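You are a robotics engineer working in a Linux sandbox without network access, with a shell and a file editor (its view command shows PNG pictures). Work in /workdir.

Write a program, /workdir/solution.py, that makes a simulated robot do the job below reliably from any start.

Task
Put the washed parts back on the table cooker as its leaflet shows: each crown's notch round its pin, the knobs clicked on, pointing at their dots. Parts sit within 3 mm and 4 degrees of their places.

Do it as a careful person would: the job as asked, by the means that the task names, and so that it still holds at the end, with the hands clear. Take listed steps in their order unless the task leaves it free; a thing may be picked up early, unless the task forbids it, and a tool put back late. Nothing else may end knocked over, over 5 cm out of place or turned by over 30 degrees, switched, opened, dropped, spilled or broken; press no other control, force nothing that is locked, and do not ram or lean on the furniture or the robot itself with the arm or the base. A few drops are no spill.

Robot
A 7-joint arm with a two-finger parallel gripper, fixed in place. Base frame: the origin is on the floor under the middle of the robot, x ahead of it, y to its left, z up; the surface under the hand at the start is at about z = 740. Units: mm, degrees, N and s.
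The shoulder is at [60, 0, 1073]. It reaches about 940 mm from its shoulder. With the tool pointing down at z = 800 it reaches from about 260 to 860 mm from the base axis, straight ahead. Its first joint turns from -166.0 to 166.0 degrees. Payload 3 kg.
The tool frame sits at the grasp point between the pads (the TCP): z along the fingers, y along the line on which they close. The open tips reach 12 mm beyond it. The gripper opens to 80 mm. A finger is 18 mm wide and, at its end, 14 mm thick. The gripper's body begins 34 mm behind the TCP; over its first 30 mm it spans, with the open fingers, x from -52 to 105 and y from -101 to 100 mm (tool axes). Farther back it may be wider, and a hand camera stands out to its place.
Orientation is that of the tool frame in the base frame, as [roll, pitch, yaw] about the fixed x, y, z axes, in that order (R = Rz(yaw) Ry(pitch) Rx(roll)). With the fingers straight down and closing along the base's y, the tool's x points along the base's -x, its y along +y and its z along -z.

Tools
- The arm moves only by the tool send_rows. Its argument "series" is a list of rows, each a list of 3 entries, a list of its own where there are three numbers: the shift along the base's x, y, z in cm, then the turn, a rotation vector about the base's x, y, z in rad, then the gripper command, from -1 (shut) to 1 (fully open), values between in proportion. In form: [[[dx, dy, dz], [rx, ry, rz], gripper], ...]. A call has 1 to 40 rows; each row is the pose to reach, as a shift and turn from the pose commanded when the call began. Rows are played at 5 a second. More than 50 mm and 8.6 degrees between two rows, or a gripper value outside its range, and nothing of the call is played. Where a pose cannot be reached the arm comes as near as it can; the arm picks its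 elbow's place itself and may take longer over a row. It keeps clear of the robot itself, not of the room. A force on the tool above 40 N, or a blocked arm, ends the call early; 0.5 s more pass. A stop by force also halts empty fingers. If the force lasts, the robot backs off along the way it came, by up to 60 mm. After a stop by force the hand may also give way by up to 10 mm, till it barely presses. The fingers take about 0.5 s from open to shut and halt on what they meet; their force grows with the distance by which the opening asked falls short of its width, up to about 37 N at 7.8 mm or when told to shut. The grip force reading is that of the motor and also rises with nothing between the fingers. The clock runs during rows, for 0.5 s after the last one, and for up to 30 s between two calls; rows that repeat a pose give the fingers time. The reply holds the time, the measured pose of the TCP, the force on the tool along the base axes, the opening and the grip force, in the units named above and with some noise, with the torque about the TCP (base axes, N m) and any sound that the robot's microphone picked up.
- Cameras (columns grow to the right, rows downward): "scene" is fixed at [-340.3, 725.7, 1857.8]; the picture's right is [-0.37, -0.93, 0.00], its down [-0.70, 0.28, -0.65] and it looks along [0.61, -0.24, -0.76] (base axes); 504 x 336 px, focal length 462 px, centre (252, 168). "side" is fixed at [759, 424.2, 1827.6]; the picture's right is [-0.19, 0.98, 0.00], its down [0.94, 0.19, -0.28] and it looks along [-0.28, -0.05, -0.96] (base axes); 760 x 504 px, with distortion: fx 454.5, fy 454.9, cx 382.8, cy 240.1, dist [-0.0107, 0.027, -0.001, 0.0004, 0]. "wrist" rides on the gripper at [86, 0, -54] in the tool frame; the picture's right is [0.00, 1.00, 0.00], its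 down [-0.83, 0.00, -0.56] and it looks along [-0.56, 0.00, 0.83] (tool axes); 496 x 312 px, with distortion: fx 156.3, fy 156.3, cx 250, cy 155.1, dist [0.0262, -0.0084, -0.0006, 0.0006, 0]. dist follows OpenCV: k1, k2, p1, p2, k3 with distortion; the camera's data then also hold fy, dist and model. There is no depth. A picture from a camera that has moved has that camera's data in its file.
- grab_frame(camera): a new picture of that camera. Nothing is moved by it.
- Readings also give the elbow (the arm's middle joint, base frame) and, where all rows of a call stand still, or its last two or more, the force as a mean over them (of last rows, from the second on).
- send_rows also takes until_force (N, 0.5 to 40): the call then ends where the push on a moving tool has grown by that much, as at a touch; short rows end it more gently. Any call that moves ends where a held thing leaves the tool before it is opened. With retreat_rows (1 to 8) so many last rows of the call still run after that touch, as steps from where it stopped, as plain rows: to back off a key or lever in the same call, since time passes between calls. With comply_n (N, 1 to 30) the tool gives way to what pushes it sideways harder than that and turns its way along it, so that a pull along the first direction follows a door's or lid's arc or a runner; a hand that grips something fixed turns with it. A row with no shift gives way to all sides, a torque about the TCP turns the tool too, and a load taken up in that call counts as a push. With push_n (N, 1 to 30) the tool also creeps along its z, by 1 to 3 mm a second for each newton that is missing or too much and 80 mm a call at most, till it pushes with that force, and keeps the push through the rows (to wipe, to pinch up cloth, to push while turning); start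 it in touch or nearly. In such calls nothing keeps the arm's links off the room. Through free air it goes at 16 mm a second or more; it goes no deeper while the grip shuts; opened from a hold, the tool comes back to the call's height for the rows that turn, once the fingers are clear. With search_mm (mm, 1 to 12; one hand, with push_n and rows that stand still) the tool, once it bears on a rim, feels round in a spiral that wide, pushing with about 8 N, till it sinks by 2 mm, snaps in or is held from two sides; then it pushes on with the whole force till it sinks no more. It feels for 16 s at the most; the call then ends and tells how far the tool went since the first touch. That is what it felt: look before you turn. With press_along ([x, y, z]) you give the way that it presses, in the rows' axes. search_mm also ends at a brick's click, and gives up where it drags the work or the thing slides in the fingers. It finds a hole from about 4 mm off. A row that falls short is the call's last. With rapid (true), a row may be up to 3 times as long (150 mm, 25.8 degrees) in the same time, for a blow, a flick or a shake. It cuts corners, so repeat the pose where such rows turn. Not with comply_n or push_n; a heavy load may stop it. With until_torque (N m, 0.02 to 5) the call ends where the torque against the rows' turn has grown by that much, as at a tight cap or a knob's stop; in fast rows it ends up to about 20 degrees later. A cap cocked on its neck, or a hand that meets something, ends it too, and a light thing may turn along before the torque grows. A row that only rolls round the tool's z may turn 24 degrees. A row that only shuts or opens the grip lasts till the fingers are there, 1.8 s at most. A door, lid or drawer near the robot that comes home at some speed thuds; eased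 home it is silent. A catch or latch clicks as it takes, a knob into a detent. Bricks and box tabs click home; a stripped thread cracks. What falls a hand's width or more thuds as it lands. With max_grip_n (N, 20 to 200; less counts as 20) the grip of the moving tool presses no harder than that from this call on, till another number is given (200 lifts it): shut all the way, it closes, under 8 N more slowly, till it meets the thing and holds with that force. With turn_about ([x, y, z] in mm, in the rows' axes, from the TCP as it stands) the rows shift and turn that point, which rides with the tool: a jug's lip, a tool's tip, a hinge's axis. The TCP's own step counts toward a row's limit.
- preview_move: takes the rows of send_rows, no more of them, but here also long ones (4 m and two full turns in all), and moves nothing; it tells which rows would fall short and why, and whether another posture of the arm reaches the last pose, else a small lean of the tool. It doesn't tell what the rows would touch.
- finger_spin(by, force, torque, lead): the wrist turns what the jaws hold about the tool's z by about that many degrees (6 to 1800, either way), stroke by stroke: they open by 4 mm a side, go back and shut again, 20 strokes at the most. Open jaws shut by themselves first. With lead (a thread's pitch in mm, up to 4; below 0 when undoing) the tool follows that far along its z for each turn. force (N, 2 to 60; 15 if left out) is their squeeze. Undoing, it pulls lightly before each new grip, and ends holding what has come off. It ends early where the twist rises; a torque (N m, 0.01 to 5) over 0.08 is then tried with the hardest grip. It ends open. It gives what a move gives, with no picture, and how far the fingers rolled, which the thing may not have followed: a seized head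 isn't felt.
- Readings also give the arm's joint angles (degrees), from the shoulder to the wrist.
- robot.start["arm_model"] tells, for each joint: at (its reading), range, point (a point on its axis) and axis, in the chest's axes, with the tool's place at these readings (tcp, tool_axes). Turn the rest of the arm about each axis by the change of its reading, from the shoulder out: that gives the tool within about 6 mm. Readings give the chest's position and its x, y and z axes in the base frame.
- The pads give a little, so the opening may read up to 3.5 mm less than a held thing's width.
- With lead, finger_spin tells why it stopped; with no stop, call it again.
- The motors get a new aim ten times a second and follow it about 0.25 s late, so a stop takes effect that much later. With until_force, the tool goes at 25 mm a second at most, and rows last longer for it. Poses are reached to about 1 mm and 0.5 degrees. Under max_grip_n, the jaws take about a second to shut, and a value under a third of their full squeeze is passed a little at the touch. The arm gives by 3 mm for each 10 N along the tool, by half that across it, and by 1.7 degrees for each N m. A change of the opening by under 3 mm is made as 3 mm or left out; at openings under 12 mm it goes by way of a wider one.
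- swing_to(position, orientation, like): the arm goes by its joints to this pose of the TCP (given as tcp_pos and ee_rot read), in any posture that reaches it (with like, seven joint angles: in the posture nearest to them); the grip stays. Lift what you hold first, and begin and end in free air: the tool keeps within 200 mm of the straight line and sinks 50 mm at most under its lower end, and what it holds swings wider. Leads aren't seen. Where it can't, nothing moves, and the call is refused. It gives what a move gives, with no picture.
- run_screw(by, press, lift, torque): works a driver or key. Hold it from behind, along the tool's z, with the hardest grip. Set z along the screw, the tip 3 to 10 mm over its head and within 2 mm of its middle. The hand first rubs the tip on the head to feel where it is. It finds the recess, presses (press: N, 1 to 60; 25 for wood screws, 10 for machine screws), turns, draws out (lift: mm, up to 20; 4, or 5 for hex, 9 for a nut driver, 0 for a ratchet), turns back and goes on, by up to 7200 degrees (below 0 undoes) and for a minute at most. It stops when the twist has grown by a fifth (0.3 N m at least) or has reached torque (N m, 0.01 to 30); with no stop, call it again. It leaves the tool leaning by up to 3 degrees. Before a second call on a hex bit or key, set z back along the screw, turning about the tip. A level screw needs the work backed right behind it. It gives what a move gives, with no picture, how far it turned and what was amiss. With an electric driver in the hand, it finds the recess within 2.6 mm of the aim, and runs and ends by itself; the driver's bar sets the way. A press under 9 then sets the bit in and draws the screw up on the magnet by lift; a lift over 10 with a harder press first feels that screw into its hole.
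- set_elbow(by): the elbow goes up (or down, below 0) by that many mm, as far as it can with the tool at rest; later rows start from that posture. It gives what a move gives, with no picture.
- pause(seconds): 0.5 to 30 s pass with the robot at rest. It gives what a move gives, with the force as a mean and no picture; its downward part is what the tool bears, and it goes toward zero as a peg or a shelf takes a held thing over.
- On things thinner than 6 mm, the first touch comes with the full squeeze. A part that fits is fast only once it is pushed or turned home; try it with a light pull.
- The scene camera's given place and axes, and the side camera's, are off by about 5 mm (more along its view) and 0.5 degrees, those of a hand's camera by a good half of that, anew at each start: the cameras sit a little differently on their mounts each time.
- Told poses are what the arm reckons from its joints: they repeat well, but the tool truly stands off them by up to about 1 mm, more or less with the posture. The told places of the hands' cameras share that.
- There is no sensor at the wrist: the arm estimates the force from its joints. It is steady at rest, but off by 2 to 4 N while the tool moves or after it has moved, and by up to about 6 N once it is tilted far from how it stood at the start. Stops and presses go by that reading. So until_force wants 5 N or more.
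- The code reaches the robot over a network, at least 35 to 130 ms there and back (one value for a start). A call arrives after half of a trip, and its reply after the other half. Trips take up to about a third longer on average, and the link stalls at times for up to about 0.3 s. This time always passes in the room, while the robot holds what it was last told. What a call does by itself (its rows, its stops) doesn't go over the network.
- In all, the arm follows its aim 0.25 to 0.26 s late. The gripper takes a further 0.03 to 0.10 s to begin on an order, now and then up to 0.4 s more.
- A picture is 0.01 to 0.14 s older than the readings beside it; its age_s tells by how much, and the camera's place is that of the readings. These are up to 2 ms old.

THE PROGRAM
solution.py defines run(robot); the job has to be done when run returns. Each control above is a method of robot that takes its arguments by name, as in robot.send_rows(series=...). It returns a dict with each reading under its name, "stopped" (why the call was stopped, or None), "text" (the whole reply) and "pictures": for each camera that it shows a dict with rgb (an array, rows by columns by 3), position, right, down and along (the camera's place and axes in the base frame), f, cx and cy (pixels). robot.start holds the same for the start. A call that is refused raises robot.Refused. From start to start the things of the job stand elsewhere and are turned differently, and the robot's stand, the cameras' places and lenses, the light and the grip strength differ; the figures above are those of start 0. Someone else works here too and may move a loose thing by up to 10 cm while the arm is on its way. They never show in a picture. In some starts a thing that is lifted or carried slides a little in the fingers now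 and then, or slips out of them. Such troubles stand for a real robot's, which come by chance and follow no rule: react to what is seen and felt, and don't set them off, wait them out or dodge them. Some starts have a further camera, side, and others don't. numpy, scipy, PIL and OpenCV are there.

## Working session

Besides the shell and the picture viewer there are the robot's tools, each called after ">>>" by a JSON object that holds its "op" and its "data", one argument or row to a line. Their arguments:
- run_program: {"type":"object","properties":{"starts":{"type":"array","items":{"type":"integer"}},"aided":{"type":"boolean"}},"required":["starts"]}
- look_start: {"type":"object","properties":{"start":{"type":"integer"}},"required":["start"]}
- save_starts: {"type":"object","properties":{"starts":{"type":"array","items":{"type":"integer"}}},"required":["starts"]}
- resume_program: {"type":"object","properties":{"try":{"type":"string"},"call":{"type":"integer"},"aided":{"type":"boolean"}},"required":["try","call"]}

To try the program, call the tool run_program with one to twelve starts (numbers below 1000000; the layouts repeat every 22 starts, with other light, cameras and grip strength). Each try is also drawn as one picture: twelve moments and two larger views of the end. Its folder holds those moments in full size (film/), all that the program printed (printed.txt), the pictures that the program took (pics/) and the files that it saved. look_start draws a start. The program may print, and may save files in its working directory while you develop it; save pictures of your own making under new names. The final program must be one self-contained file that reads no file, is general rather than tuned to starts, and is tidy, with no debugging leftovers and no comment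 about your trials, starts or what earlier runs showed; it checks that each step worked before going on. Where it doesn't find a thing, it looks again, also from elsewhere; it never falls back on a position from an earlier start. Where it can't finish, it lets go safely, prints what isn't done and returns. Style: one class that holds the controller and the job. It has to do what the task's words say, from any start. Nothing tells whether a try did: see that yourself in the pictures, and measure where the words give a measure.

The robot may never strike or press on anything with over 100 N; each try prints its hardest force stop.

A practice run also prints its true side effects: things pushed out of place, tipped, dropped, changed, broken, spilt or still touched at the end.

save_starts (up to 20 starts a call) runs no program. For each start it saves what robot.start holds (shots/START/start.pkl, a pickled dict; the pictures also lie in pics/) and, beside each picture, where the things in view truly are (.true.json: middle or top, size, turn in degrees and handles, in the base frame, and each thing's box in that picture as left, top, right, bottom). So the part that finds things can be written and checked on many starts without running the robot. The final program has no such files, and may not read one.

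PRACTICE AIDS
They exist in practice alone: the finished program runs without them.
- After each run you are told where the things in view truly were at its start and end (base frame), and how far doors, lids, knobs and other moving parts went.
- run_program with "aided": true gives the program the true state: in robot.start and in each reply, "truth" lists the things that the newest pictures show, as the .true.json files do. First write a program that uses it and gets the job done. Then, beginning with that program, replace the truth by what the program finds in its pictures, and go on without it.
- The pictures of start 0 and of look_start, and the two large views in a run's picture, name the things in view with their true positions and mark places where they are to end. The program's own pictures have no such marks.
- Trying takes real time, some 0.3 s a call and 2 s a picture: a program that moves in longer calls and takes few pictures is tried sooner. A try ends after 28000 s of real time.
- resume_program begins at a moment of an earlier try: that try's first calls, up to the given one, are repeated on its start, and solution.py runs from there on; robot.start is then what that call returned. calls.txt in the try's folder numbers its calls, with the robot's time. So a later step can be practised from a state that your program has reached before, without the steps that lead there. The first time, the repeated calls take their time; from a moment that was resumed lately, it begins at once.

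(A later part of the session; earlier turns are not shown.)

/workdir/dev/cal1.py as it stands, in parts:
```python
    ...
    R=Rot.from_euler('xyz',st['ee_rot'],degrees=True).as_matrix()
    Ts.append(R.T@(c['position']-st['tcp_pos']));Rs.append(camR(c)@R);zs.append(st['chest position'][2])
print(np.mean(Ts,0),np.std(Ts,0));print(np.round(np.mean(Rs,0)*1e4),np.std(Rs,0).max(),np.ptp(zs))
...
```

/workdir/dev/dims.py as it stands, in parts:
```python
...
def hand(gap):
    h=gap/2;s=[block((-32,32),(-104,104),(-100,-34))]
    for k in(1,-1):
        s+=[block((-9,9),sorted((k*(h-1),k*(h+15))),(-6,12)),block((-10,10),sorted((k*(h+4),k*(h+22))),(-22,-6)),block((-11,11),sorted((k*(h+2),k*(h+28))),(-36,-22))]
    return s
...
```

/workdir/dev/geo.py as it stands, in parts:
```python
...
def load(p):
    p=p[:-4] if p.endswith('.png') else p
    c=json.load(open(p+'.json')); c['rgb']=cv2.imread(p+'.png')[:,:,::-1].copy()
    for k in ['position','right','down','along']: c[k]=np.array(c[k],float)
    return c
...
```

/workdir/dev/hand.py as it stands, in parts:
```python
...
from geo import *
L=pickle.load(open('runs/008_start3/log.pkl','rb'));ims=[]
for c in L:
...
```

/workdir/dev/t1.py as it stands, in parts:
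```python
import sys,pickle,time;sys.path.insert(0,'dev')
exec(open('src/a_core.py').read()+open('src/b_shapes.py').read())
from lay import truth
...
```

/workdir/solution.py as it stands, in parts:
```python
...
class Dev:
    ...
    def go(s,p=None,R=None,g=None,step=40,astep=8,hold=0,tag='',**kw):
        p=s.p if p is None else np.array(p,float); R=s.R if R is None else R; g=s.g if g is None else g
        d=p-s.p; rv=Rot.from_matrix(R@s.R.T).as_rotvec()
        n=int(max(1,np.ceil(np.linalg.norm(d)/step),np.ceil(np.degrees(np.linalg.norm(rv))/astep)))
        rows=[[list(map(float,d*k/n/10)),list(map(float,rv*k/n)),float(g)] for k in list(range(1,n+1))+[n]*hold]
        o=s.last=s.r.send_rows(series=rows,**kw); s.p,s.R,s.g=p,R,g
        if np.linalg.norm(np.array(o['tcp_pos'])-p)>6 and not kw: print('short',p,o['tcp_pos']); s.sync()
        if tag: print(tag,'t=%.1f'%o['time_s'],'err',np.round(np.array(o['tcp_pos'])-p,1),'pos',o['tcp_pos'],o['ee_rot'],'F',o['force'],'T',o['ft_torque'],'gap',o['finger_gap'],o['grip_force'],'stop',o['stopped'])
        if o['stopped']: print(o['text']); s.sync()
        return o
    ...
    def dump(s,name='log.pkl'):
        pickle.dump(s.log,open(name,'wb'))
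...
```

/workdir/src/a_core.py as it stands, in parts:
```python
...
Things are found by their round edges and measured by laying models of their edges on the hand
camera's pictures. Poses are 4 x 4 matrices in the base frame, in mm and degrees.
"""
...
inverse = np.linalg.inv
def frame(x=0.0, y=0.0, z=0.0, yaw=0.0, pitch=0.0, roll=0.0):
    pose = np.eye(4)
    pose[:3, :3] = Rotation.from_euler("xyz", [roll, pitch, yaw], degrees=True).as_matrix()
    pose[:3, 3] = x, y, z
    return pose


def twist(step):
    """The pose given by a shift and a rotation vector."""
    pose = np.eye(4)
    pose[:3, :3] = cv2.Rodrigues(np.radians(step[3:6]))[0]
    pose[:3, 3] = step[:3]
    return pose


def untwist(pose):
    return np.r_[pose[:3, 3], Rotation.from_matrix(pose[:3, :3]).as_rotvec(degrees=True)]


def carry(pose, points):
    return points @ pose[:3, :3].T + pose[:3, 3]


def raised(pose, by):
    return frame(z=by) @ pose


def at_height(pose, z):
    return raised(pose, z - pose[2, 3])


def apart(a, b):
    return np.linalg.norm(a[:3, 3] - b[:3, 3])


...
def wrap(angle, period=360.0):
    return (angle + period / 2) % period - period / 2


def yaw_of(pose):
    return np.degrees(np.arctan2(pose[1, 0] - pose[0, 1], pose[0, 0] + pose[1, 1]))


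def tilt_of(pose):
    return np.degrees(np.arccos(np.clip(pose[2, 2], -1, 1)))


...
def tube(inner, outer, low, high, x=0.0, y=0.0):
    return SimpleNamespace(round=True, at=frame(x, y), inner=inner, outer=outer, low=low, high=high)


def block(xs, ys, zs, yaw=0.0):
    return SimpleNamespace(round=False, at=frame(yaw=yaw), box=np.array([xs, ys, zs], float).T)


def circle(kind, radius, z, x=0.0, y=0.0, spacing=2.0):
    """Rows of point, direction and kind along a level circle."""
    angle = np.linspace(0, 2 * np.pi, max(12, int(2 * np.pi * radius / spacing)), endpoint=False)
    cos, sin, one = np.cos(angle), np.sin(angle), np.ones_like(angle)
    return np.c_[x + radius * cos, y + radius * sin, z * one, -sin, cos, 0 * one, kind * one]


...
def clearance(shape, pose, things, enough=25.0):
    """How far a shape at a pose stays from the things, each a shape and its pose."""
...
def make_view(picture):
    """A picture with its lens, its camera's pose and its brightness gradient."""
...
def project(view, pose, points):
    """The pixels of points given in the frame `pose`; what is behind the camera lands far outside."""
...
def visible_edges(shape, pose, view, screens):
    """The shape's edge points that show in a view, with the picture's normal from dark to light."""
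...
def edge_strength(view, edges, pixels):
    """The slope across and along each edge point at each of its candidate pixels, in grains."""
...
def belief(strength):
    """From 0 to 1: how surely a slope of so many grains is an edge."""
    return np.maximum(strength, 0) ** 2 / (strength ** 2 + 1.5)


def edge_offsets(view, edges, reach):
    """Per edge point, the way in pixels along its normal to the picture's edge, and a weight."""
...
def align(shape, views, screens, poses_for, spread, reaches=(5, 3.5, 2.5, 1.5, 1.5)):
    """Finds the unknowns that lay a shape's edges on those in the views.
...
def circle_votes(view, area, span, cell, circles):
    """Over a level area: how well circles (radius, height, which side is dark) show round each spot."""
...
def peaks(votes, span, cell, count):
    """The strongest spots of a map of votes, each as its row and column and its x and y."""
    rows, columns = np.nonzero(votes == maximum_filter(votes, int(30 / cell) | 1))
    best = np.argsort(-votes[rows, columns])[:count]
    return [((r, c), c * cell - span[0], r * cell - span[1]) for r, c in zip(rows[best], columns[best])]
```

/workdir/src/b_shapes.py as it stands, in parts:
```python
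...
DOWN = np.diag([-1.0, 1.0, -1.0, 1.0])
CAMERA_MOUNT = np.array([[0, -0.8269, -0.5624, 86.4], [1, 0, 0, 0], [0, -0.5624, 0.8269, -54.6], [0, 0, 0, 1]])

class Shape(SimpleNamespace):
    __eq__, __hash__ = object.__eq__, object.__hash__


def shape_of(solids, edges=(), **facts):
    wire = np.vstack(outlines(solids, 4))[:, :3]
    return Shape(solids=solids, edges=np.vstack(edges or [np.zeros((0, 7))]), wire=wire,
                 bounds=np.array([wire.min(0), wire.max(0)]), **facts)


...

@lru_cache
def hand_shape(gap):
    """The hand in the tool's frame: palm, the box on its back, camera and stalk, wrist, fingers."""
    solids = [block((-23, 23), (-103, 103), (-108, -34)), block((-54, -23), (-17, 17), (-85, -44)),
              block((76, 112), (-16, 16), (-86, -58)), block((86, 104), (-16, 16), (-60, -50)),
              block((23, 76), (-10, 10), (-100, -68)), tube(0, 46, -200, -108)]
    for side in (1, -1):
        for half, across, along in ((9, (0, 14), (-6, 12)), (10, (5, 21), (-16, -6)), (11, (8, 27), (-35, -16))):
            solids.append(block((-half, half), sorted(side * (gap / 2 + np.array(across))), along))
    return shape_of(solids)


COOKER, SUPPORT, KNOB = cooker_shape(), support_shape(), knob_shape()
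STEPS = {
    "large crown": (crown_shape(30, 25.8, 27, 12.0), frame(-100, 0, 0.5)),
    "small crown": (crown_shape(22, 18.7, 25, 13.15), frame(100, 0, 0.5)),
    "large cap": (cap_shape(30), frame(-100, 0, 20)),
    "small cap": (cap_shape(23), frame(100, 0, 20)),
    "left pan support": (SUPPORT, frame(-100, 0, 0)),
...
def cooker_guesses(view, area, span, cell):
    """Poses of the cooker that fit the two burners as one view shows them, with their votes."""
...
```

```bash
cd /workdir; python3 - <<'E'
s=open('src/b_shapes.py').read()
s=s.replace('''class Shape(SimpleNamespace):
    __eq__, __hash__ = object.__eq__, object.__hash__


''','').replace('''    return Shape(solids=solids, edges=np.vstack(edges or [np.zeros((0, 7))]), wire=wire,
                 bounds=np.array([wire.min(0), wire.max(0)]), **facts)''','''    return SimpleNamespace(solids=solids, edges=np.vstack(edges or [np.zeros((0, 7))]), wire=wire,
                           bounds=np.array([wire.min(0), wire.max(0)]), **facts)''')
a=s.index('@lru_cache');b=s.index('COOKER, SUPPORT, KNOB =')
s=s[:a]+'''@lru_cache
def fingers_shape(gap):
    """Both fingers in the tool's frame, each as pad, shank and root."""
    return shape_of([block((-half, half), sorted(side * (gap / 2 + np.array(across))), along)
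                     for side in (1, -1)
                     for half, across, along in ((9, (0, 14), (-6, 12)), (10, (4, 21), (-16, -6)), (11, (8, 27), (-35, -16)))])


HAND = shape_of([block((-23, 23), (-103, 103), (-108, -34)), block((-54, -23), (-17, 17), (-85, -44)),
                 block((23, 76), (-10, 10), (-100, -68)), block((76, 112), (-16, 16), (-86, -60)),
                 block((90, 104), (-16, 16), (-60, -50)), tube(0, 46, -200, -108)])
"""Palm, the box on its back, the camera's stalk, the camera and the wrist, in the tool's frame."""
PALM = shape_of([block((-25, 25), (-104, 104), (-108, -34))])
LEAFLET = shape_of([block((-260, 260), (180, 300), (-62, 200))])
"""The room behind the cooker that the hand keeps out of."""
'''+s[b:]
s+='''

def grasps_of(shape):
    """Ways to hold a part: the tool in its frame, the width held, the opening and a cost."""
    def grasp(at, z, heading, lean, width, play, cost):
        tool = at @ frame(0, 0, z + 0.12 * abs(lean), heading, -lean) @ DOWN
        return SimpleNamespace(tool=tool, width=width, opening=min(width + play, 80), cost=cost + (lean / 12) ** 2)

    middle, around, leans = np.eye(4), range(0, 360, 15), (0, 10, -10, 20, -20)
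    if shape.kind == "crown":
        return [grasp(middle, 21, heading, lean, 2 * shape.radius, 16, abs(wrap(heading - 90)) / 60)
                for heading in around if abs(wrap(heading, 180)) > 25 for lean in leans]
    if shape.kind == "cap":
        return [grasp(middle, 13.5, heading, lean, 2 * shape.radius, 16, 0) for heading in around for lean in leans[:3]]
    if shape.kind == "support":
        return [grasp(frame(yaw=arm) @ frame(40), 46, heading, lean, 6, 24, heading == 0)
                for arm in range(45, 360, 90) for heading in (0, 180) for lean in (*leans, 30, -30)]
    if shape.kind == "ring":
        return [grasp(frame(yaw=spoke) @ frame(36.5), 17, heading, lean, 27, 15, 0)
                for spoke in range(0, 360, 60) for heading in (90, 270) for lean in leans]
    bar = [grasp(middle, z, heading, 0, width, 18, cost + (z - 23) ** 2 / 16)
           for heading, width, cost in ((90, 11.5, 0), (270, 11.5, 0.5), (0, 33, 2), (180, 33, 2)) for z in (23, 27, 30)]
    return bar + [grasp(middle, 13.5, heading, lean, 36, 14, 6) for heading in around for lean in leans]
'''
open('src/b_shapes.py','w').write(s)
E
cat > src/c_job.py <<'E'


# ---------------------------------------------------------------- the job

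TABLE = 740.0
SURE = {"cooker": 0.4, "crown": 0.36, "cap": 0.5, "support": 0.45, "ring": 0.5, "knob": 0.55}
"""The share of its edges that a thing has to show to count as seen."""
LYING, LOOSE = (5, 5, 0, 0, 0, 5), (4, 4, 4, 5, 5, 5)
"""How far a fit may shift and turn a thing that lies flat, and one that may lie askew."""


class CookerJob:
    """Moves the arm, keeps track of the cooker and its parts, and fits them one by one.

    A step that goes wrong raises RuntimeError; the job then frees the hand and tries it anew.
    """

    def __init__(self, robot):
        self.robot = robot
        self.reading = robot.start
        self.shoulder = np.add(robot.start["chest position"], robot.start["arm_model"]["point"][1])
        self.aim = self.measured()
        self.drift = np.eye(4)
        self.mount_error = np.eye(4)
        self.opening = 80.0
        self.cooker = frame(z=TABLE + COOKER.height)
        self.poses = {}
        self.seated = []
        self.held = None
        self.bumps = []

    # ------------------------------------------------------------ moving

    def measured(self):
        return frame(*self.reading["tcp_pos"], *self.reading["ee_rot"][::-1])

    @property
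    def tool(self):
        """The commanded pose, shifted to agree with the poses that come with the pictures."""
        return self.drift @ self.aim

    @property
    def safe_height(self):
        return self.cooker[2, 3] + 85

    def bearing(self, pose):
        x, y = pose[:2, 3] - self.shoulder[:2]
        return np.degrees(np.arctan2(y, x))

    def heading(self, tool):
        """Where the hand camera faces, counted so that it runs on through the last joint's range."""
        middle = self.bearing(tool) + 45
        return middle + wrap(yaw_of(tool @ DOWN) - middle)

    def strain(self, tool):
        """A cost that rises near the ends of the arm's reach and of its last joint's range."""
        wrist = carry(tool, np.array([0, 0, -207.0])) - self.shoulder
        axial = wrist @ tool[:3, 2]
        stretch = np.hypot(axial, np.sqrt(wrist @ wrist - axial ** 2) - 88)
        wound = abs(self.heading(tool) - self.bearing(tool) - 45)
        if stretch > 710 or wound > 152:
            return np.inf
        return (max(stretch - 665, 0) / 20) ** 2 + (max(wound - 120, 0) / 25) ** 2

    def way(self, start, end, step, about):
        """Poses from one tool pose to another; the point `about` in the tool's frame goes straight."""
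        ends = []
        for tool in (start, end):
            heading = self.heading(tool)
            ends.append(np.r_[carry(tool, about), untwist(frame(yaw=-heading) @ tool @ DOWN)[3:], heading])
        change = ends[1] - ends[0]
        turn = abs(change[6]) + np.linalg.norm(change[3:6])
        length = np.linalg.norm(change[:3]) + np.radians(turn) * np.linalg.norm(about)
        count = int(max(length / step, turn / 8)) + 1
        states = [ends[0] + change * (k + 1) / count for k in range(count)]
        return [frame(*s[:3], s[6]) @ twist(np.r_[0, 0, 0, s[3:6]]) @ DOWN @ frame(*-about) for s in states]

    def play(self, poses, **options):
        """Sends poses as rows and returns why the arm stopped early, if it did."""
        for first in range(0, len(poses), 40):
            start, rows = self.tool, []
            for pose in poses[first:first + 40]:
                turn = Rotation.from_matrix(pose[:3, :3] @ start[:3, :3].T).as_rotvec()
                rows.append([((pose - start)[:3, 3] / 10).tolist(), turn.tolist(), self.opening / 40 - 1])
            self.reading = self.robot.send_rows(series=rows, **options)
            self.aim = inverse(self.drift) @ pose
            error = untwist(inverse(self.aim) @ self.measured())
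            astray = self.reading["stopped"] or np.abs(error).max() > 2.5
            self.aim = self.measured() if astray else self.aim @ twist(0.25 * error)
            if self.reading["stopped"]:
                return self.reading["stopped"]
        return None

    def move(self, *goals, step=40.0):
        """Goes through free air from goal to goal."""
        about = self.held.pose[:3, 3] if self.held else np.zeros(3)
        poses = [self.tool]
        for goal in goals:
            poses += self.way(poses[-1], goal, step, about) + [goal]
        stop = self.play(poses[1:])
        if stop or apart(self.tool, goals[-1]) > 6:
            raise RuntimeError(f"the arm didn't arrive ({stop})")

    def feel(self, goal, force, step=5.0):
        """Goes slowly towards a goal and tells whether it touched something on the way."""
        return bool(self.play(self.way(self.tool, goal, step, np.zeros(3)) + [goal], until_force=force))

    def travel(self, goal):
        """Takes the empty hand up, across above all that stands on the table, and to a high goal."""
        self.move(at_height(self.tool, max(self.tool[2, 3], self.safe_height)), goal)

    def grip(self, opening):
        self.opening = float(opening)
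        self.play([self.tool] * 2)
        return self.reading["finger_gap"]

    # ------------------------------------------------------------ seeing

    def look(self):
        view = make_view(self.robot.grab_frame(camera="wrist")["pictures"]["wrist"])
        view.tool = view.camera @ inverse(CAMERA_MOUNT)
        view.camera = view.camera @ self.mount_error
        view.screens = [(fingers_shape(round(self.reading["finger_gap"]) - 1), view.tool), (PALM, view.tool)]
        self.drift = frame(*(view.tool[:3, 3] - self.reading["tcp_pos"]))
        return view

    def look_at(self, spot, away, turn=0.0, lean=0.0):
        """Looks at a spot from `away` mm, leaning further outwards where the reach asks for it."""
        for lean in np.arange(lean, 46, 5):
            tool = frame(*spot[:3, 3], self.bearing(spot), -lean) @ frame(z=away, yaw=turn) @ DOWN
            tool = at_height(tool, max(tool[2, 3], self.safe_height + max(lean - 25, 0) * 2))
            if self.strain(tool) < 3:
                self.travel(tool)
                return self.look()
        raise RuntimeError("a spot is too far off to be looked at")

    def things(self, but=None):
        """The cooker and the parts whose poses are known, each as its shape and pose."""
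        return [(COOKER, self.cooker)] + [(STEPS[name][0], pose) for name, pose in self.poses.items() if name != but]

    def fit(self, shape, pose, views, screens, spread):
        """The pose near a given one that fits the views best, and the share of edges that agree."""
        step, agreement = align(shape, views, screens, lambda x: [pose @ twist(x)] * len(views), spread)
        return pose @ twist(step), agreement.sum() / max(len(agreement), 30)

    def best_turn(self, shape, pose, views, screens, play):
        """The pose turned about its axis, and shifted by up to `play`, that shows the most edges."""
        steps = np.linspace(-play, play, 5 if play else 1)
        shifts = np.array([(x, y, 0) for x in steps for y in steps])
        best, most = pose, -np.inf
        for yaw in np.arange(0, shape.period or 1, 6.0 if play else 2.0):
            turned, total = pose @ frame(yaw=yaw), np.zeros(len(shifts))
            for view in views:
                edges = visible_edges(shape, turned, view, screens)
                strength, askew = edge_strength(view, edges, project(view, turned, edges.points[:, None] + shifts))
                total += (belief(strength - askew) - 0.3).sum(0)
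            if total.max() > most:
                best, most = turned @ frame(*shifts[total.argmax()]), total.max()
        return best

    def examine(self, shape, pose, views, screens):
        """Fits a part of which only the rough place is known."""
        for play in (4, 0):
            pose, score = self.fit(shape, self.best_turn(shape, pose, views, screens, play), views, screens, LYING)
        return pose, score

    def spot(self, name, views, area, span):
        """The best match for a part on a level area, leaving out what is known to be something else."""
        shape, others = STEPS[name][0], self.things(but=name)
        votes = [circle_votes(view, area, span, 2, shape.circles) for view in views]
        found = []
        for cell, x, y in peaks(np.max(votes, axis=0), span, 2, 8):
            pose = area @ frame(x, y)
            if len(found) < 3 and clearance(shape_core(shape), pose, others) > 0:
                view = views[np.argmax([each[cell] for each in votes])]
                found.append(self.examine(shape, pose, [view], others))
        return max(found, key=lambda match: match[1], default=(None, 0))

    def find_cooker(self):
        """Tries what the cameras take for the cooker; failing that, looks round with the hand."""
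        area, span = frame(300, 0, TABLE + COOKER.height), (700, 1000)
        views = [make_view(picture) for picture in self.robot.start["pictures"].values()]
        for bearing in (0, 40, -40, 80, -80):
            guesses = [guess for view in views for guess in cooker_guesses(view, area, span, 4)]
            for pose, _ in sorted(guesses, key=lambda guess: -guess[1])[:3]:
                if np.linalg.norm(pose[:3, 3] - self.shoulder) < 1000 and self.confirm_cooker(pose):
                    return
            views = [self.look_at(frame(yaw=bearing) @ frame(550, 0, TABLE), 330),
                     make_view(self.robot.grab_frame(camera="scene")["pictures"]["scene"])]
        raise RuntimeError("the cooker wasn't found")

    def confirm_cooker(self, guess):
        view = self.look_at(guess, 240)
        near = cooker_guesses(view, guess, (260, 260), 2)[0][0]
        pose, score = max((self.fit(COOKER, near @ frame(yaw=yaw), [view], [], (5, 5, 3, 0, 0, 2)) for yaw in (0, 180)),
                          key=lambda match: match[1])
        if score > SURE["cooker"]:
            self.cooker = frame(*pose[:2, 3], guess[2, 3], yaw_of(pose))
        return score > SURE["cooker"]

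    def calibrate(self):
        """Measures the cooker's pose and the camera's seat on the hand together, from all round."""
        views = [self.look_at(self.cooker @ frame(0, -45), away, turn, lean)
                 for away, turn, lean in ((130, -85, 0), (110, 0, 25), (170, 85, 0), (120, 165, 0), (100, 0, -15))]

        def poses_for(x):
            return [view.camera @ inverse(view.camera @ twist(x[:6])) @ self.cooker @ twist(x[6:]) for view in views]

        x, agreement = align(COOKER, views, [], poses_for, (4, 4, 4, 1, 1, 1, 5, 5, 1, 0, 0, 2), (8, 6, 4, 3, 2, 1.5, 1.5))
        if agreement.mean() < SURE["cooker"]:
            raise RuntimeError("the views of the cooker don't agree")
        self.mount_error = self.mount_error @ twist(x[:6])
        self.cooker = self.cooker @ twist(x[6:])

    def survey(self, turn=0):
        """Looks over the table round the cooker for all parts that are still to be fitted."""
        table = self.cooker @ frame(z=-COOKER.height)
        views = [self.look_at(table @ frame(x, y), 270, turn) for x, y in ((320, -120), (0, -230), (-320, -120))]
        self.poses = {name: self.poses[name] for name in self.seated}
        for name in sorted(STEPS, key=lambda name: -STEPS[name][0].radius):
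            if name not in self.seated:
                pose, score = self.spot(name, views, table @ frame(0, -30), (520, 340))
                if score > 0.8 * SURE[STEPS[name][0].kind]:
                    self.poses[name] = pose

    def locate(self, name):
        """Measures a loose part from above; if it isn't there, looks nearby and then all round."""
        shape = STEPS[name][0]
        for turn in (0, 0, 60, -60, 120):
            if name not in self.poses:
                self.survey(turn)
            if name not in self.poses:
                continue
            last = self.poses.pop(name)
            views = [self.look_at(last, 140, turn)]
            pose, score = self.spot(name, views, last, (200, 200))
            if score < SURE[shape.kind]:
                continue
            if shape.kind == "crown" or apart(pose, last) > 30:
                views.append(self.look_at(pose, 140, turn + (100 if turn < 50 else -100)))
                pose, score = self.examine(shape, pose, views, self.things())
            self.poses[name] = pose
            if score > SURE[shape.kind]:
                return
        raise RuntimeError("it wasn't found")

    # ------------------------------------------------------------ planning

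    def crowding(self, tool, opening, things):
        """A cost that rises as the hand or its open fingers come near to things."""
        return ((max(16 - clearance(HAND, tool, things), 0) / 4.5) ** 3
                + (max(7 - clearance(fingers_shape(round(opening)), tool, things), 0) / 2.5) ** 3)

    def outreach(self, tool):
        """A cost for reaching sideways past the parts, or where the hand has met something before."""
        here = inverse(self.cooker)
        edge = max(np.abs(carry(here @ pose, shape.wire)[:, 0]).max() for shape, pose in self.things())
        beyond = max(np.abs(carry(here @ tool, HAND.wire)[:, 0]).max() - edge, 0)
        bumped = sum(apart(tool, bump) < 30 and abs(self.heading(tool) - self.heading(bump)) < 40 for bump in self.bumps)
        return (beyond / 30) ** 2 + 30 * bumped

    def plan(self, name):
        """The grasp that suits both the part's pose and its place, and the way round that it goes on."""
        shape, place = STEPS[name]
        things = self.things(but=name) + [(LEAFLET, self.cooker)]
        options = []
        for grasp in grasps_of(shape):
            pick = self.poses[name] @ grasp.tool
            for yaw in range(0, 360, shape.period or 45):
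                put = self.cooker @ place @ frame(yaw=yaw) @ grasp.tool
                swing = abs(self.heading(put) - self.heading(pick)) / 150
                options.append((grasp.cost + self.strain(pick) + self.strain(put) + swing, grasp, pick, put, yaw))
        best, least = None, np.inf
        for cost, grasp, pick, put, yaw in sorted(options, key=lambda option: option[0]):
            if cost < least:
                cost += self.outreach(pick) + self.crowding(pick, grasp.opening, things)
            if cost < least:
                cost += self.crowding(put, grasp.opening, things)
            if cost < least:
                best, least = (grasp, place @ frame(yaw=yaw)), cost
        if best is None:
            raise RuntimeError("it is out of reach")
        return best

    # ------------------------------------------------------------ handling a part

    def pick(self, name, grasp):
        shape, others = STEPS[name][0], self.things(but=name)
        self.opening = grasp.opening
        self.travel(at_height(self.poses[name] @ grasp.tool, self.safe_height))
        for above in (40, 0):
            goal = self.poses[name] @ grasp.tool
            if self.feel(raised(goal, above), 10):
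                self.bumps.append(goal)
                raise RuntimeError("the hand touched something on the way down")
            if not above and abs(self.grip(0) - grasp.width) > 4:
                raise RuntimeError("the fingers didn't shut on it as they should")
            view = self.look()
            self.poses[name], score = self.fit(shape, self.poses[name], [view], others, LYING)
            if score < 0.8 * SURE[shape.kind]:
                raise RuntimeError("it isn't where it was")
        origin = self.poses.pop(name)
        self.held = SimpleNamespace(name=name, shape=shape, grasp=grasp, origin=origin, pose=inverse(view.tool) @ origin)

    def holding_at(self, pose):
        """The tool pose that puts the held part at a pose."""
        return pose @ inverse(self.held.pose)

    def bring(self, goal):
        """Carries the held part to a tool pose, as low as what stands between allows."""
        held, things = self.held, self.things()
        for z in np.arange(max(self.tool[2, 3] + 15, goal[2, 3]), self.safe_height + 60, 8):
            start, end = at_height(self.tool, z), at_height(goal, z)
            if all(min(clearance(held.shape, tool @ held.pose, things), clearance(HAND, tool, things),
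                       clearance(fingers_shape(round(held.grasp.width)), tool, things)) > 9
                   for tool in self.way(start, end, 25, held.pose[:3, 3])):
                break
        self.move(start, end, goal, step=30)

    def check_hold(self, view):
        """Measures where the part sits in the fingers now."""
        held = self.held
        if abs(self.reading["finger_gap"] - held.grasp.width) > 4:
            raise RuntimeError("it slipped from the fingers")
        pose, score = self.fit(held.shape, view.tool @ held.pose, [view], [], (3, 3, 3, 4, 4, 4))
        change = untwist(inverse(view.tool @ held.pose) @ pose)
        if np.abs(change[:3]).max() > 2 or np.abs(change[3:]).max() > 5:
            held.pose = inverse(view.tool) @ pose

    def check_cooker(self, view):
        screens = self.things()[1:] + [(self.held.shape, view.tool @ self.held.pose)]
        pose, score = self.fit(COOKER, self.cooker, [view], screens, (1, 1, 0, 0, 0, 0.2))
        return pose

    def misfit(self, name, pose):
        """How far a part is from its place: sideways, upwards, in tilt and in turn."""
        shape, place = STEPS[name]
        off = inverse(self.cooker @ place) @ pose
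        turn = abs(wrap(yaw_of(off), shape.period)) if shape.period else 0.0
        return np.array([np.hypot(*off[:2, 3]), abs(off[2, 3]), tilt_of(off), turn])

    def seat(self, name, place):
        """Lowers the held part onto its place until it sits there, and lets go."""
        held = self.held
        entry = 21 if held.shape is KNOB else 14
        self.bring(raised(self.holding_at(self.cooker @ place), entry + 10))
        for _ in range(4):
            view = self.look()
            self.check_hold(view)
            goal = self.holding_at(self.check_cooker(view) @ place)
            self.move(raised(goal, entry), step=10)
            self.feel(raised(goal, -5), 8, step=3)
            if held.shape is KNOB and self.tool[2, 3] - goal[2, 3] < 9:
                self.feel(raised(goal, -12), 25, step=3)
            view = self.look()
            self.check_hold(view)
            if np.all(self.misfit(name, view.tool @ held.pose) < (2.5, 2.5, 5, 3)):
                return self.let_go()
            self.move(raised(goal, entry + 10), step=10)
        raise RuntimeError("it wouldn't sit in its place")

    def let_go(self):
        held = self.held
        self.poses[held.name] = self.tool @ held.pose
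        self.grip(held.grasp.opening - 3)
        self.held = None
        self.move(raised(self.tool, 45), step=15)

    def check_place(self, name):
        shape = STEPS[name][0]
        views = [self.look()]
        self.poses[name], score = self.fit(shape, self.poses[name], views, self.things(but=name), LOOSE)
        if score < 0.8 * SURE[shape.kind] or np.any(self.misfit(name, self.poses[name]) > (2.5, 2.5, 4, 3)):
            raise RuntimeError("it doesn't sit as it should")

    def free_hand(self):
        """Puts down what is still held where it was taken, opens the fingers and goes up."""
        if self.held and self.grip(0) > 2:
            goal = self.holding_at(self.held.origin)
            self.bring(raised(goal, 20))
            self.feel(raised(goal, -5), 8)
            self.let_go()
        self.held = None
        self.grip(min(self.reading["finger_gap"] + 14, 80))
        self.travel(at_height(self.tool, max(self.tool[2, 3], self.safe_height)))
        self.grip(80)

    def fit_part(self, name):
        self.opening = 80.0
        self.locate(name)
        grasp, place = self.plan(name)
        self.pick(name, grasp)
        self.seat(name, place)
        self.check_place(name)
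        self.seated.append(name)

    def insist(self, what, step, *arguments, tries=3):
        for _ in range(tries):
            try:
                step(*arguments)
                return True
            except RuntimeError as trouble:
                print(f"{what}: {trouble}")
                self.free_hand()
        return False

    def run(self):
        self.find_cooker()
        self.calibrate()
        self.survey()
        for name in STEPS:
            if not self.insist(name, self.fit_part, name):
                break
        self.travel(at_height(self.tool, self.safe_height + 80))
        missing = [name for name in STEPS if name not in self.seated]
        print("Not done: " + ", ".join(missing) if missing else "All parts are in their places.")


def run(robot):
    CookerJob(robot).run()
E
python3 - <<'E'
s=open('/workdir/src/c_job.py').read()
s=s.replace("if len(found) < 3 and clearance(shape_core(shape), pose, others) > 0:","if len(found) < 3 and clearance(shape, pose, others) > -2.5:")
open('/workdir/src/c_job.py','w').write(s)
E
cat > dev/hooks.py <<'E'


# ---- development hooks
import pickle,time,traceback
np.set_printoptions(suppress=True,precision=2,linewidth=200)
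class Dev(CookerJob):
    def __init__(s,r):
        super().__init__(r);s.log=[];s.fits=[];s.f=open('trace.txt','w');s.name='';s.t0=time.process_time()
    def say(s,*a): print('%5.0f'%s.reading['time_s'],*a,file=s.f,flush=True)
    def play(s,poses,**o):
        r=super().play(poses,**o);d=s.reading
        if r or o or d.get('heard'): s.say('  play',o,len(poses),'z %.1f want %.1f'%(s.tool[2,3],poses[-1][2,3]),'F',d['force'],'gap',d['finger_gap'],d.get('heard') or '',(r or '')[:150])
        return r
    def grip(s,o):
        r=super().grip(o);s.say('  grip',o,r,s.reading['grip_force']);return r
    def look(s):
        g=s.robot.grab_frame;keep={}
        class R:
            def grab_frame(_,**k): keep['o']=g(**k);return keep['o']
        r=s.robot;s.robot=R()
        try: v=super().look()
        finally: s.robot=r
        c=dict(keep['o']['pictures']['wrist']);v.n=len(s.log)
        c.update(gap=s.reading['finger_gap'],tcp=s.reading['tcp_pos'],rot=s.reading['ee_rot'],name=s.name,by=[f.name for f in traceback.extract_stack()[:-1] if f.name in CookerJob.__dict__],
                 cooker=s.cooker,mount=s.mount_error,poses=dict(s.poses),held=s.held and s.held.pose,t=s.reading['time_s'],q=s.reading['joint angles'])
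        s.log.append(c);return v
    def fit(s,shape,pose,views,screens,spread):
        p,sc=super().fit(shape,pose,views,screens,spread);by=traceback.extract_stack()[-2].name
        s.fits.append(dict(kind=shape.kind,r=getattr(shape,'radius',0),pose=p,score=sc,views=[getattr(v,'n',-1) for v in views],by=by))
        if by!='examine': s.say('  fit',by,shape.kind,s.fits[-1]['views'],untwist(inverse(pose)@p),'%.2f'%sc)
        return p,sc
    def examine(s,shape,pose,views,screens):
        p,sc=super().examine(shape,pose,views,screens)
        s.say('  examine',shape.kind,shape.radius,[getattr(v,'n',-1) for v in views],p[:3,3].round(1),'%.1f'%yaw_of(p),'%.2f'%sc);return p,sc
    def calibrate(s):
        super().calibrate();s.say('calib',untwist(s.mount_error),s.cooker[:3,3],'%.2f'%yaw_of(s.cooker))
        print('COOKER %.2f %.2f %.2f %.2f'%(*s.cooker[:3,3],yaw_of(s.cooker)))
    def plan(s,name):
        g,p=super().plan(name);pick=s.poses[name]@g.tool;put=s.cooker@p@g.tool;th=s.things(but=name)
        s.say(' plan head %.0f -> %.0f tilt %.0f z %.0f w %.0f cost %.1f strain %.1f %.1f out %.1f'%(s.heading(pick)-yaw_of(s.cooker),s.heading(put)-yaw_of(s.cooker),180-tilt_of(pick),g.tool[2,3],g.width,g.cost,s.strain(pick),s.strain(put),s.outreach(pick)),
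          'clear',np.array([clearance(h,t,th) for t in(pick,put) for h in(HAND,fingers_shape(round(g.opening)))]).round(1))
        return g,p
    def misfit(s,name,pose):
        m=super().misfit(name,pose);s.say('  misfit',m);return m
    def fit_part(s,name,*a):
        s.name=name;s.say('==',name,'cpu %.0f'%(time.process_time()-s.t0))
        try: return super().fit_part(name,*a)
        except RuntimeError as e: s.say('!!',e);raise
def run(robot):
    d=Dev(robot)
    try: d.run()
    finally:
        d.say('end cpu %.0f'%(time.process_time()-d.t0))
        pickle.dump(dict(log=d.log,fits=d.fits,cooker=d.cooker,mount=d.mount_error,poses=d.poses),open('log.pkl','wb'))
E
cat > dev/build.sh <<'E'
#!/bin/bash
cd /workdir; cat src/a_core.py src/b_shapes.py src/c_job.py > dev/sol.py
if [ "$1" = final ]; then cp dev/sol.py solution.py; else cat dev/sol.py dev/hooks.py $1 > solution.py; fi
python3 -c "import solution" && wc -l solution.py
E
chmod +x dev/build.sh; dev/build.sh; df -h /workdir | tail -1
```

```text
916 solution.py
/dev/vda        252G  1.7G   80G   2% /
```

>>> {"op": "run_program", "data": {
  "starts": [0]
}}

```text
start 0: the program ran to its end; ended at 232 s after 110 calls; force stops 0; side effects: none; picture: runs/009_start0/film.png
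truly, at the start (base frame, mm): large burner crown middle [268.0, 581.0, 752.0], turned -44.0 degrees; large burner cap middle [481.0, 241.0, 745.0], turned -13.0 degrees; pan support middle [432.0, 749.0, 762.0], turned -126.0 degrees; small burner crown middle [406.0, 319.0, 752.0], turned -169.0 degrees; small burner cap middle [262.0, 434.0, 745.0], turned 140.0 degrees; pan support middle [829.0, 251.0, 762.0], turned 138.0 degrees; coffee pot ring middle [708.0, 131.0, 746.0], turned 119.0 degrees; cooker knob middle [333.0, 411.0, 752.0], turned -162.0 degrees; cooker knob middle [567.0, 190.0, 752.0], turned -164.0 degrees; table cooker middle [577.0, 443.0, 780.0], turned -45.0 degrees
truly, at the end (base frame, mm): large burner crown middle [266.0, 582.0, 752.0], turned -44.0 degrees; large burner cap middle [481.0, 241.0, 745.0], turned -13.0 degrees; pan support middle [432.0, 749.0, 762.0], turned -126.0 degrees; small burner crown middle [406.0, 319.0, 752.0], turned -169.0 degrees; small burner cap middle [262.0, 434.0, 745.0], turned 140.0 degrees; pan support middle [829.0, 251.0, 762.0], turned 138.0 degrees; coffee pot ring middle [708.0, 131.0, 746.0], turned 119.0 degrees; cooker knob middle [333.0, 411.0, 752.0], turned -162.0 degrees; cooker knob middle [567.0, 190.0, 752.0], turned -164.0 degrees; glass peg middle [168.0, 698.0, 801.0], turned 135.0 degrees; glass peg middle [199.0, 730.0, 801.0], turned 135.0 degrees; glass peg middle [231.0, 762.0, 801.0], turned 135.0 degrees; divider middle [262.0, 792.0, 800.0], turned -45.0 degrees; drain stopper middle [100.0, 638.0, 752.0], turned 135.0 degrees; peg block middle [231.0, 762.0, 753.0], turned -45.0 degrees; divider middle [294.0, 824.0, 800.0], turned -45.0 degrees
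COOKER 588.00 452.94 801.94 -44.93
large crown: it wouldn't sit in its place
large crown: it wouldn't sit in its place
large crown: it isn't where it was
Not done: large crown, small crown, large cap, small cap, left pan support, right pan support, coffee pot ring, left knob, right knob
```

```bash
cd /workdir; cat runs/009_start0/trace.txt | cut -c1-200 | head -120
```

```text
    6   fit <genexpr> cooker [0] [ 0.28 -0.88 -0.   -0.   -0.    1.39] 0.83
    6   fit <genexpr> cooker [0] [-0.33  0.71  0.1   0.   -0.    1.34] 0.28
   27 calib [ 0.39  2.37  1.54  0.01 -0.17  0.26] [588.   452.94 801.94] -44.93
   36   examine support 73 [6] [827.6 249.1 739.9] -42.0 0.90
   36   examine support 73 [8] [432.3 747.8 739.9] -36.5 0.88
   36   examine support 73 [7] [753.  642.  739.9] 45.6 0.17
   36   examine support 73 [8] [432.3 747.8 739.9] -36.5 0.88
   36   examine support 73 [7] [753.  642.  739.9] 45.6 0.17
   36   examine ring 50 [6] [707.7 129.3 739.9] -1.3 0.79
   36   examine ring 50 [7] [657.7 703.4 739.9] -2.9 0.32
   36   examine ring 50 [7] [267.1 426.9 739.9] 17.5 0.12
   36   examine crown 30 [8] [267.9 580.  739.9] 161.4 0.56
   36   examine crown 30 [7] [403.7 318.  739.9] -140.9 0.31
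   36   examine crown 30 [7] [478.4 240.  739.9] -167.0 0.21
   36   examine cap 30 [7] [480.7 239.9 739.9] -44.9 0.97
   36   examine cap 30 [7] [404.9 325.7 739.9] -44.9 0.39
   36   examine cap 30 [7] [268.5 432.8 739.9] -44.9 0.20
   36   examine cap 23 [6] [707.4 129.3 739.9] -44.9 0.00
   36   examine cap 23 [7] [260.8 432.5 739.9] -44.9 0.96
   36   examine cap 23 [7] [566.9 183.6 739.9] -44.9 0.35
   36   examine crown 22 [7] [405.  317.5 739.9] 108.2 0.49
   36   examine crown 22 [6] [938.4 523.1 739.9] 40.7 0.29
   36   examine crown 22 [7] [553.8 190.9 739.9] -35.1 0.17
   36   examine knob 18 [7] [332.1 410.  739.9] -161.9 0.79
   36   examine knob 18 [7] [567.  189.3 739.9] -159.6 0.73
   36   examine knob 18 [8] [103.9 640.6 739.9] 169.2 0.25
   36   examine knob 18 [7] [331.7 410.2 739.9] -164.9 0.64
   36   examine knob 18 [7] [567.  189.3 739.9] -159.6 0.73
   36   examine knob 18 [8] [103.9 640.6 739.9] 169.2 0.25
   36 == large crown cpu 36
   68   examine crown 30 [9] [267.5 580.7 739.9] -79.7 0.53
   68   examine crown 30 [9] [167.7 699.9 739.9] 93.9 0.15
   68   examine crown 30 [9] [229.8 764.5 739.9] 69.9 0.16
   77   examine crown 30 [9, 10] [267.8 580.7 739.9] 159.8 0.47
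   77  plan head 295 -> 90 tilt 0 z 21 w 60 cost 0.0 strain 0.3 0.0 out 1.0 clear [13.8 25.  25.   6.5]
   87   play {'until_force': 10} 19 z 800.9 want 800.9 F [-0.3, 0.9, 1.1] gap 76.2  
   87   fit pick crown [11] [-0.52  0.95  0.    0.   -0.    0.02] 0.53
   90   play {'until_force': 10} 9 z 761.0 want 760.9 F [-0.1, 1.6, 1.9] gap 76.2  
   91   grip 0 59.2 37.6
   91   fit pick crown [12] [-0.27  0.18  0.    0.    0.    0.05] 0.49
   98   fit check_hold crown [13] [-0.01 -0.06  0.51  0.68 -0.06  0.19] 0.61
   98   fit check_cooker cooker [13] [ 0.06  0.46  0.   -0.   -0.    0.01] 0.71
  101   play {'until_force': 8} 8 z 828.9 want 818.5 F [-0.8, 1.7, 1.6] gap 59.2  stopped in row 6: the force on the tool changed by as much as was asked; the commanded pose now lies on the row's line
  101   fit check_hold crown [14] [ 0.06 -1.52  0.34 -1.79 -0.04 -1.49] 0.31
  101   misfit [0.5  5.31 0.13 0.16]
  103   fit check_hold crown [15] [ 0.09 -1.69  0.7  -1.52 -0.12 -2.1 ] 0.28
  103   fit check_cooker cooker [15] [ 0.17  0.29 -0.   -0.    0.   -0.01] 0.76
  106   play {'until_force': 8} 8 z 828.7 want 818.5 F [0.0, 0.5, 2.0] gap 59.2  stopped in row 7: the force on the tool changed by as much as was asked; the commanded pose now lies on the row's line,
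  106   fit check_hold crown [16] [ 0.12 -0.75 -0.14 -1.75 -1.19 -1.97] 0.30
  106   misfit [0.94 5.32 0.09 0.34]
  107   fit check_hold crown [17] [ 0.19 -1.66  0.6  -1.57 -0.2  -2.27] 0.28
  107   fit check_cooker cooker [17] [ 0.34  0.24  0.   -0.   -0.    0.  ] 0.68
  110   play {'until_force': 8} 8 z 828.9 want 818.5 F [-2.0, 1.0, 2.2] gap 59.2  stopped in row 6: the force on the tool changed by as much as was asked; the commanded pose now lies on the row's line
  110   fit check_hold crown [18] [ 0.16 -1.8   0.4  -2.16 -0.51 -2.1 ] 0.30
  110   misfit [1.13 5.31 0.12 0.14]
  111   fit check_hold crown [19] [ 0.   -1.89  0.79 -1.67 -0.17 -2.16] 0.28
  111   fit check_cooker cooker [19] [ 0.3   0.13  0.   -0.    0.    0.01] 0.72
  114   play {'until_force': 8} 8 z 828.9 want 818.5 F [-0.3, 1.1, 1.2] gap 59.2  stopped in row 6: the force on the tool changed by as much as was asked; the commanded pose now lies on the row's line
  114   fit check_hold crown [20] [ 0.09 -2.01  0.56 -2.21 -0.29 -2.19] 0.30
  114   misfit [1.79 5.97 2.16 2.35]
  115 !! it wouldn't sit in its place
  116   grip 0 59.2 37.3
  126   play {'until_force': 8} 7 z 761.2 want 755.5 F [-0.9, 0.2, 1.7] gap 59.2  stopped in row 7: the force on the tool changed by as much as was asked; the commanded pose now lies on the row's line
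  127   grip 73 73.4 0.0
  130   grip 80 79.9 0.1
  132   grip 80 79.9 0.0
  132 == large crown cpu 45
  138   examine crown 30 [21] [268.  579.6 740.7] 54.5 0.51
  138   examine crown 30 [21] [168.4 699.  740.2] 20.7 0.14
  138   examine crown 30 [21] [228.6 762.5 740.3] 80.1 0.15
  147   examine crown 30 [21, 22] [268.  579.7 740.7] -53.2 0.46
  147  plan head 52 -> 60 tilt 0 z 21 w 60 cost 0.5 strain 0.0 0.0 out 0.5 clear [25.  25.  25.   6.5]
  160   play {'until_force': 10} 19 z 801.7 want 801.7 F [-0.3, 0.5, 1.7] gap 76.2  
  160   fit pick crown [23] [-0.26  0.03 -0.    0.   -0.   -0.42] 0.49
  163   play {'until_force': 10} 10 z 761.7 want 761.7 F [-0.2, 1.3, 1.9] gap 76.2  
  164   grip 0 58.5 37.2
  164   fit pick crown [24] [-0.36 -0.54 -0.   -0.   -0.    0.08] 0.54
  168   fit check_hold crown [25] [ 0.33  1.71 -1.09  0.79  0.36  0.39] 0.58
  168   fit check_cooker cooker [25] [ 0.05  0.34 -0.   -0.    0.    0.05] 0.73
  171   play {'until_force': 8} 8 z 828.8 want 818.2 F [0.6, -0.6, 1.7] gap 58.1  stopped in row 5: the force on the tool changed by as much as was asked; the commanded pose now lies on the row's line
  171   fit check_hold crown [26] [-0.62 -0.44 -0.23 -0.45  1.21 -2.12] 0.31
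  171   misfit [0.86 5.75 0.   0.26]
  172   fit check_hold crown [27] [-0.37  0.55 -0.69  0.39  1.55 -1.9 ] 0.27
  172   fit check_cooker cooker [27] [ 0.04  0.36 -0.   -0.    0.    0.06] 0.73
  175   play {'until_force': 8} 8 z 829.5 want 818.2 F [-0.5, 2.6, 2.4] gap 58.1  stopped in row 6: the force on the tool changed by as much as was asked; the commanded pose now lies on the row's line
  175   fit check_hold crown [28] [-0.13  1.82 -1.79 -1.41  1.24 -0.63] 0.28
  175   misfit [1.45 6.51 0.   0.26]
  177   fit check_hold crown [29] [-1.52 -1.58  0.17 -2.16  2.4  -1.93] 0.29
  177   fit check_cooker cooker [29] [ 0.26  0.35 -0.   -0.    0.    0.06] 0.72
  179   play {'until_force': 8} 8 z 829.3 want 818.2 F [-0.5, 1.8, 1.4] gap 58.1  stopped in row 6: the force on the tool changed by as much as was asked; the commanded pose now lies on the row's line
  179   fit check_hold crown [30] [-0.09  1.99 -1.87 -1.23  0.71 -0.35] 0.30
  179   misfit [0.37 5.95 0.   0.22]
  181   fit check_hold crown [31] [-1.03 -0.68 -0.16 -1.18  1.75 -0.62] 0.26
  181   fit check_cooker cooker [31] [ 0.16  0.31  0.   -0.   -0.    0.07] 0.74
  184   play {'until_force': 8} 8 z 829.3 want 818.2 F [-1.0, 1.8, 2.3] gap 58.1  stopped in row 6: the force on the tool changed by as much as was asked; the commanded pose now lies on the row's line
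  184   fit check_hold crown [32] [-1.01 -0.83 -0.29 -1.21  2.07 -2.4 ] 0.30
  184   misfit [0.44 6.05 0.   0.19]
  185 !! it wouldn't sit in its place
  186   grip 0 58.1 36.0
  191   play {'until_force': 8} 7 z 763.9 want 756.4 F [-0.7, 1.1, 1.9] gap 58.1  stopped in row 6: the force on the tool changed by as much as was asked; the commanded pose now lies on the row's line
  192   grip 73 73.1 0.1
  195   grip 80 79.9 0.1
  198   grip 80 79.9 0.0
  198 == large crown cpu 54
  201   examine crown 30 [33] [265.4 579.2 743.2] 51.9 0.43
  201   examine crown 30 [33] [169.2 696.5 742.7] 56.1 0.14
  201   examine crown 30 [33] [233.  758.4 743.1] -19.7 0.16
  209   examine crown 30 [33, 34] [265.6 579.3 743.2] -80.2 0.38
  209  plan head 55 -> 90 tilt 0 z 21 w 60 cost 0.0 strain 0.0 0.0 out 0.7 clear [25.  25.  25.   6.5]
  222   play {'until_force': 10} 18 z 804.2 want 804.2 F [-1.2, 0.9, 0.9] gap 76.2  
  222   fit pick crown [35] [-0.53 -1.74 -0.   -0.   -0.    0.56] 0.35
  225   play {'until_force': 10} 10 z 764.1 want 764.2 F [0.5, 1.8, 2.1] gap 76.2  
  226   grip 0 58.5 37.5
  226   fit pick crown [36] [-0.26 -0.52 -0.   -0.   -0.    0.95] 0.28
  226 !! it isn't where it was
  228   grip 72.5 72.4 0.1
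  231   grip 80 79.9 0.1
  232 end cpu 62
```

```bash
cd /workdir; cat > dev/lib.py <<'E'
import sys,pickle,time,re,glob,os
exec(open('/workdir/dev/sol.py').read())
np.set_printoptions(suppress=True,precision=2,linewidth=200)
def loadrun(r):
    d=glob.glob('/workdir/runs/%03d_*'%r)[0] if isinstance(r,int) else r
    return pickle.load(open(d+'/log.pkl','rb'))
def view_of(L,n):
    c=L['log'][n];v=make_view(c);v.tool=v.camera@inverse(CAMERA_MOUNT);v.camera=v.camera@L['mount'];v.n=n
    v.screens=[(fingers_shape(round(c['gap'])-1),v.tool),(PALM,v.tool)];return v
def gam(im,g=.8,p=99.5): return (np.clip(im/max(1,np.percentile(im,p)),0,1)**g*255).astype(np.uint8)
def grid(ims,n):
    h=max(i.shape[0] for i in ims); w=max(i.shape[1] for i in ims)
    ims=[np.pad(i if i.ndim==3 else np.dstack([i]*3),((0,h-i.shape[0]),(0,w-i.shape[1]),(0,0))) for i in ims]
    while len(ims)%n: ims.append(np.zeros_like(ims[0]))
    return np.vstack([np.hstack(ims[r:r+n]) for r in range(0,len(ims),n)])
def save(p,im): cv2.imwrite('/workdir/v/'+p,im[:,:,::-1] if im.ndim==3 else im)
def label(im,t):
    im=np.ascontiguousarray(im);cv2.putText(im,t,(3,14),0,.45,(0,0,0),3);cv2.putText(im,t,(3,14),0,.45,(255,255,0),1);return im
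def overlay(shape,pose,v,screens=(),size=330,text='',pad=10,dots=True):
    px=project(v,pose,shape.wire);lo=px.min(0)-pad;hi=px.max(0)+pad;c=(lo+hi)/2;s=size/(hi-lo).max()
    M=np.array([[s,0,size/2-s*c[0]],[0,s,size/2-s*c[1]]])
    im=gam(np.maximum(cv2.warpAffine(v.rgb,M,(size,size),flags=cv2.INTER_CUBIC),0))
    if dots:
        e=visible_edges(shape,pose,v,list(screens));off,w=edge_offsets(v,e,1.5);a=w*np.exp(-(off/.9)**2)
        for p,k in zip(e.pixels@M[:,:2].T+M[:,2],a): cv2.circle(im,tuple(np.round(p*4).astype(int)),4,(0,255,0) if k>.4 else(255,0,0),-1,cv2.LINE_AA,2)
    return label(im[::-1,::-1],text)
E
cat > dev/t2.py <<'E'
exec(open('dev/lib.py').read())
L=loadrun(9);sh=STEPS['large crown'][0];P=frame(267.8,580.7,739.9,-44)
ims=[]
for dots in(False,True):
  for n in(8,9,10,11,12): ims.append(overlay(sh,P,view_of(L,n),text=str(n),dots=dots,size=380))
save('a.png',grid(ims,5))
E
python3 dev/t2.py
```

```text
(no output)
```

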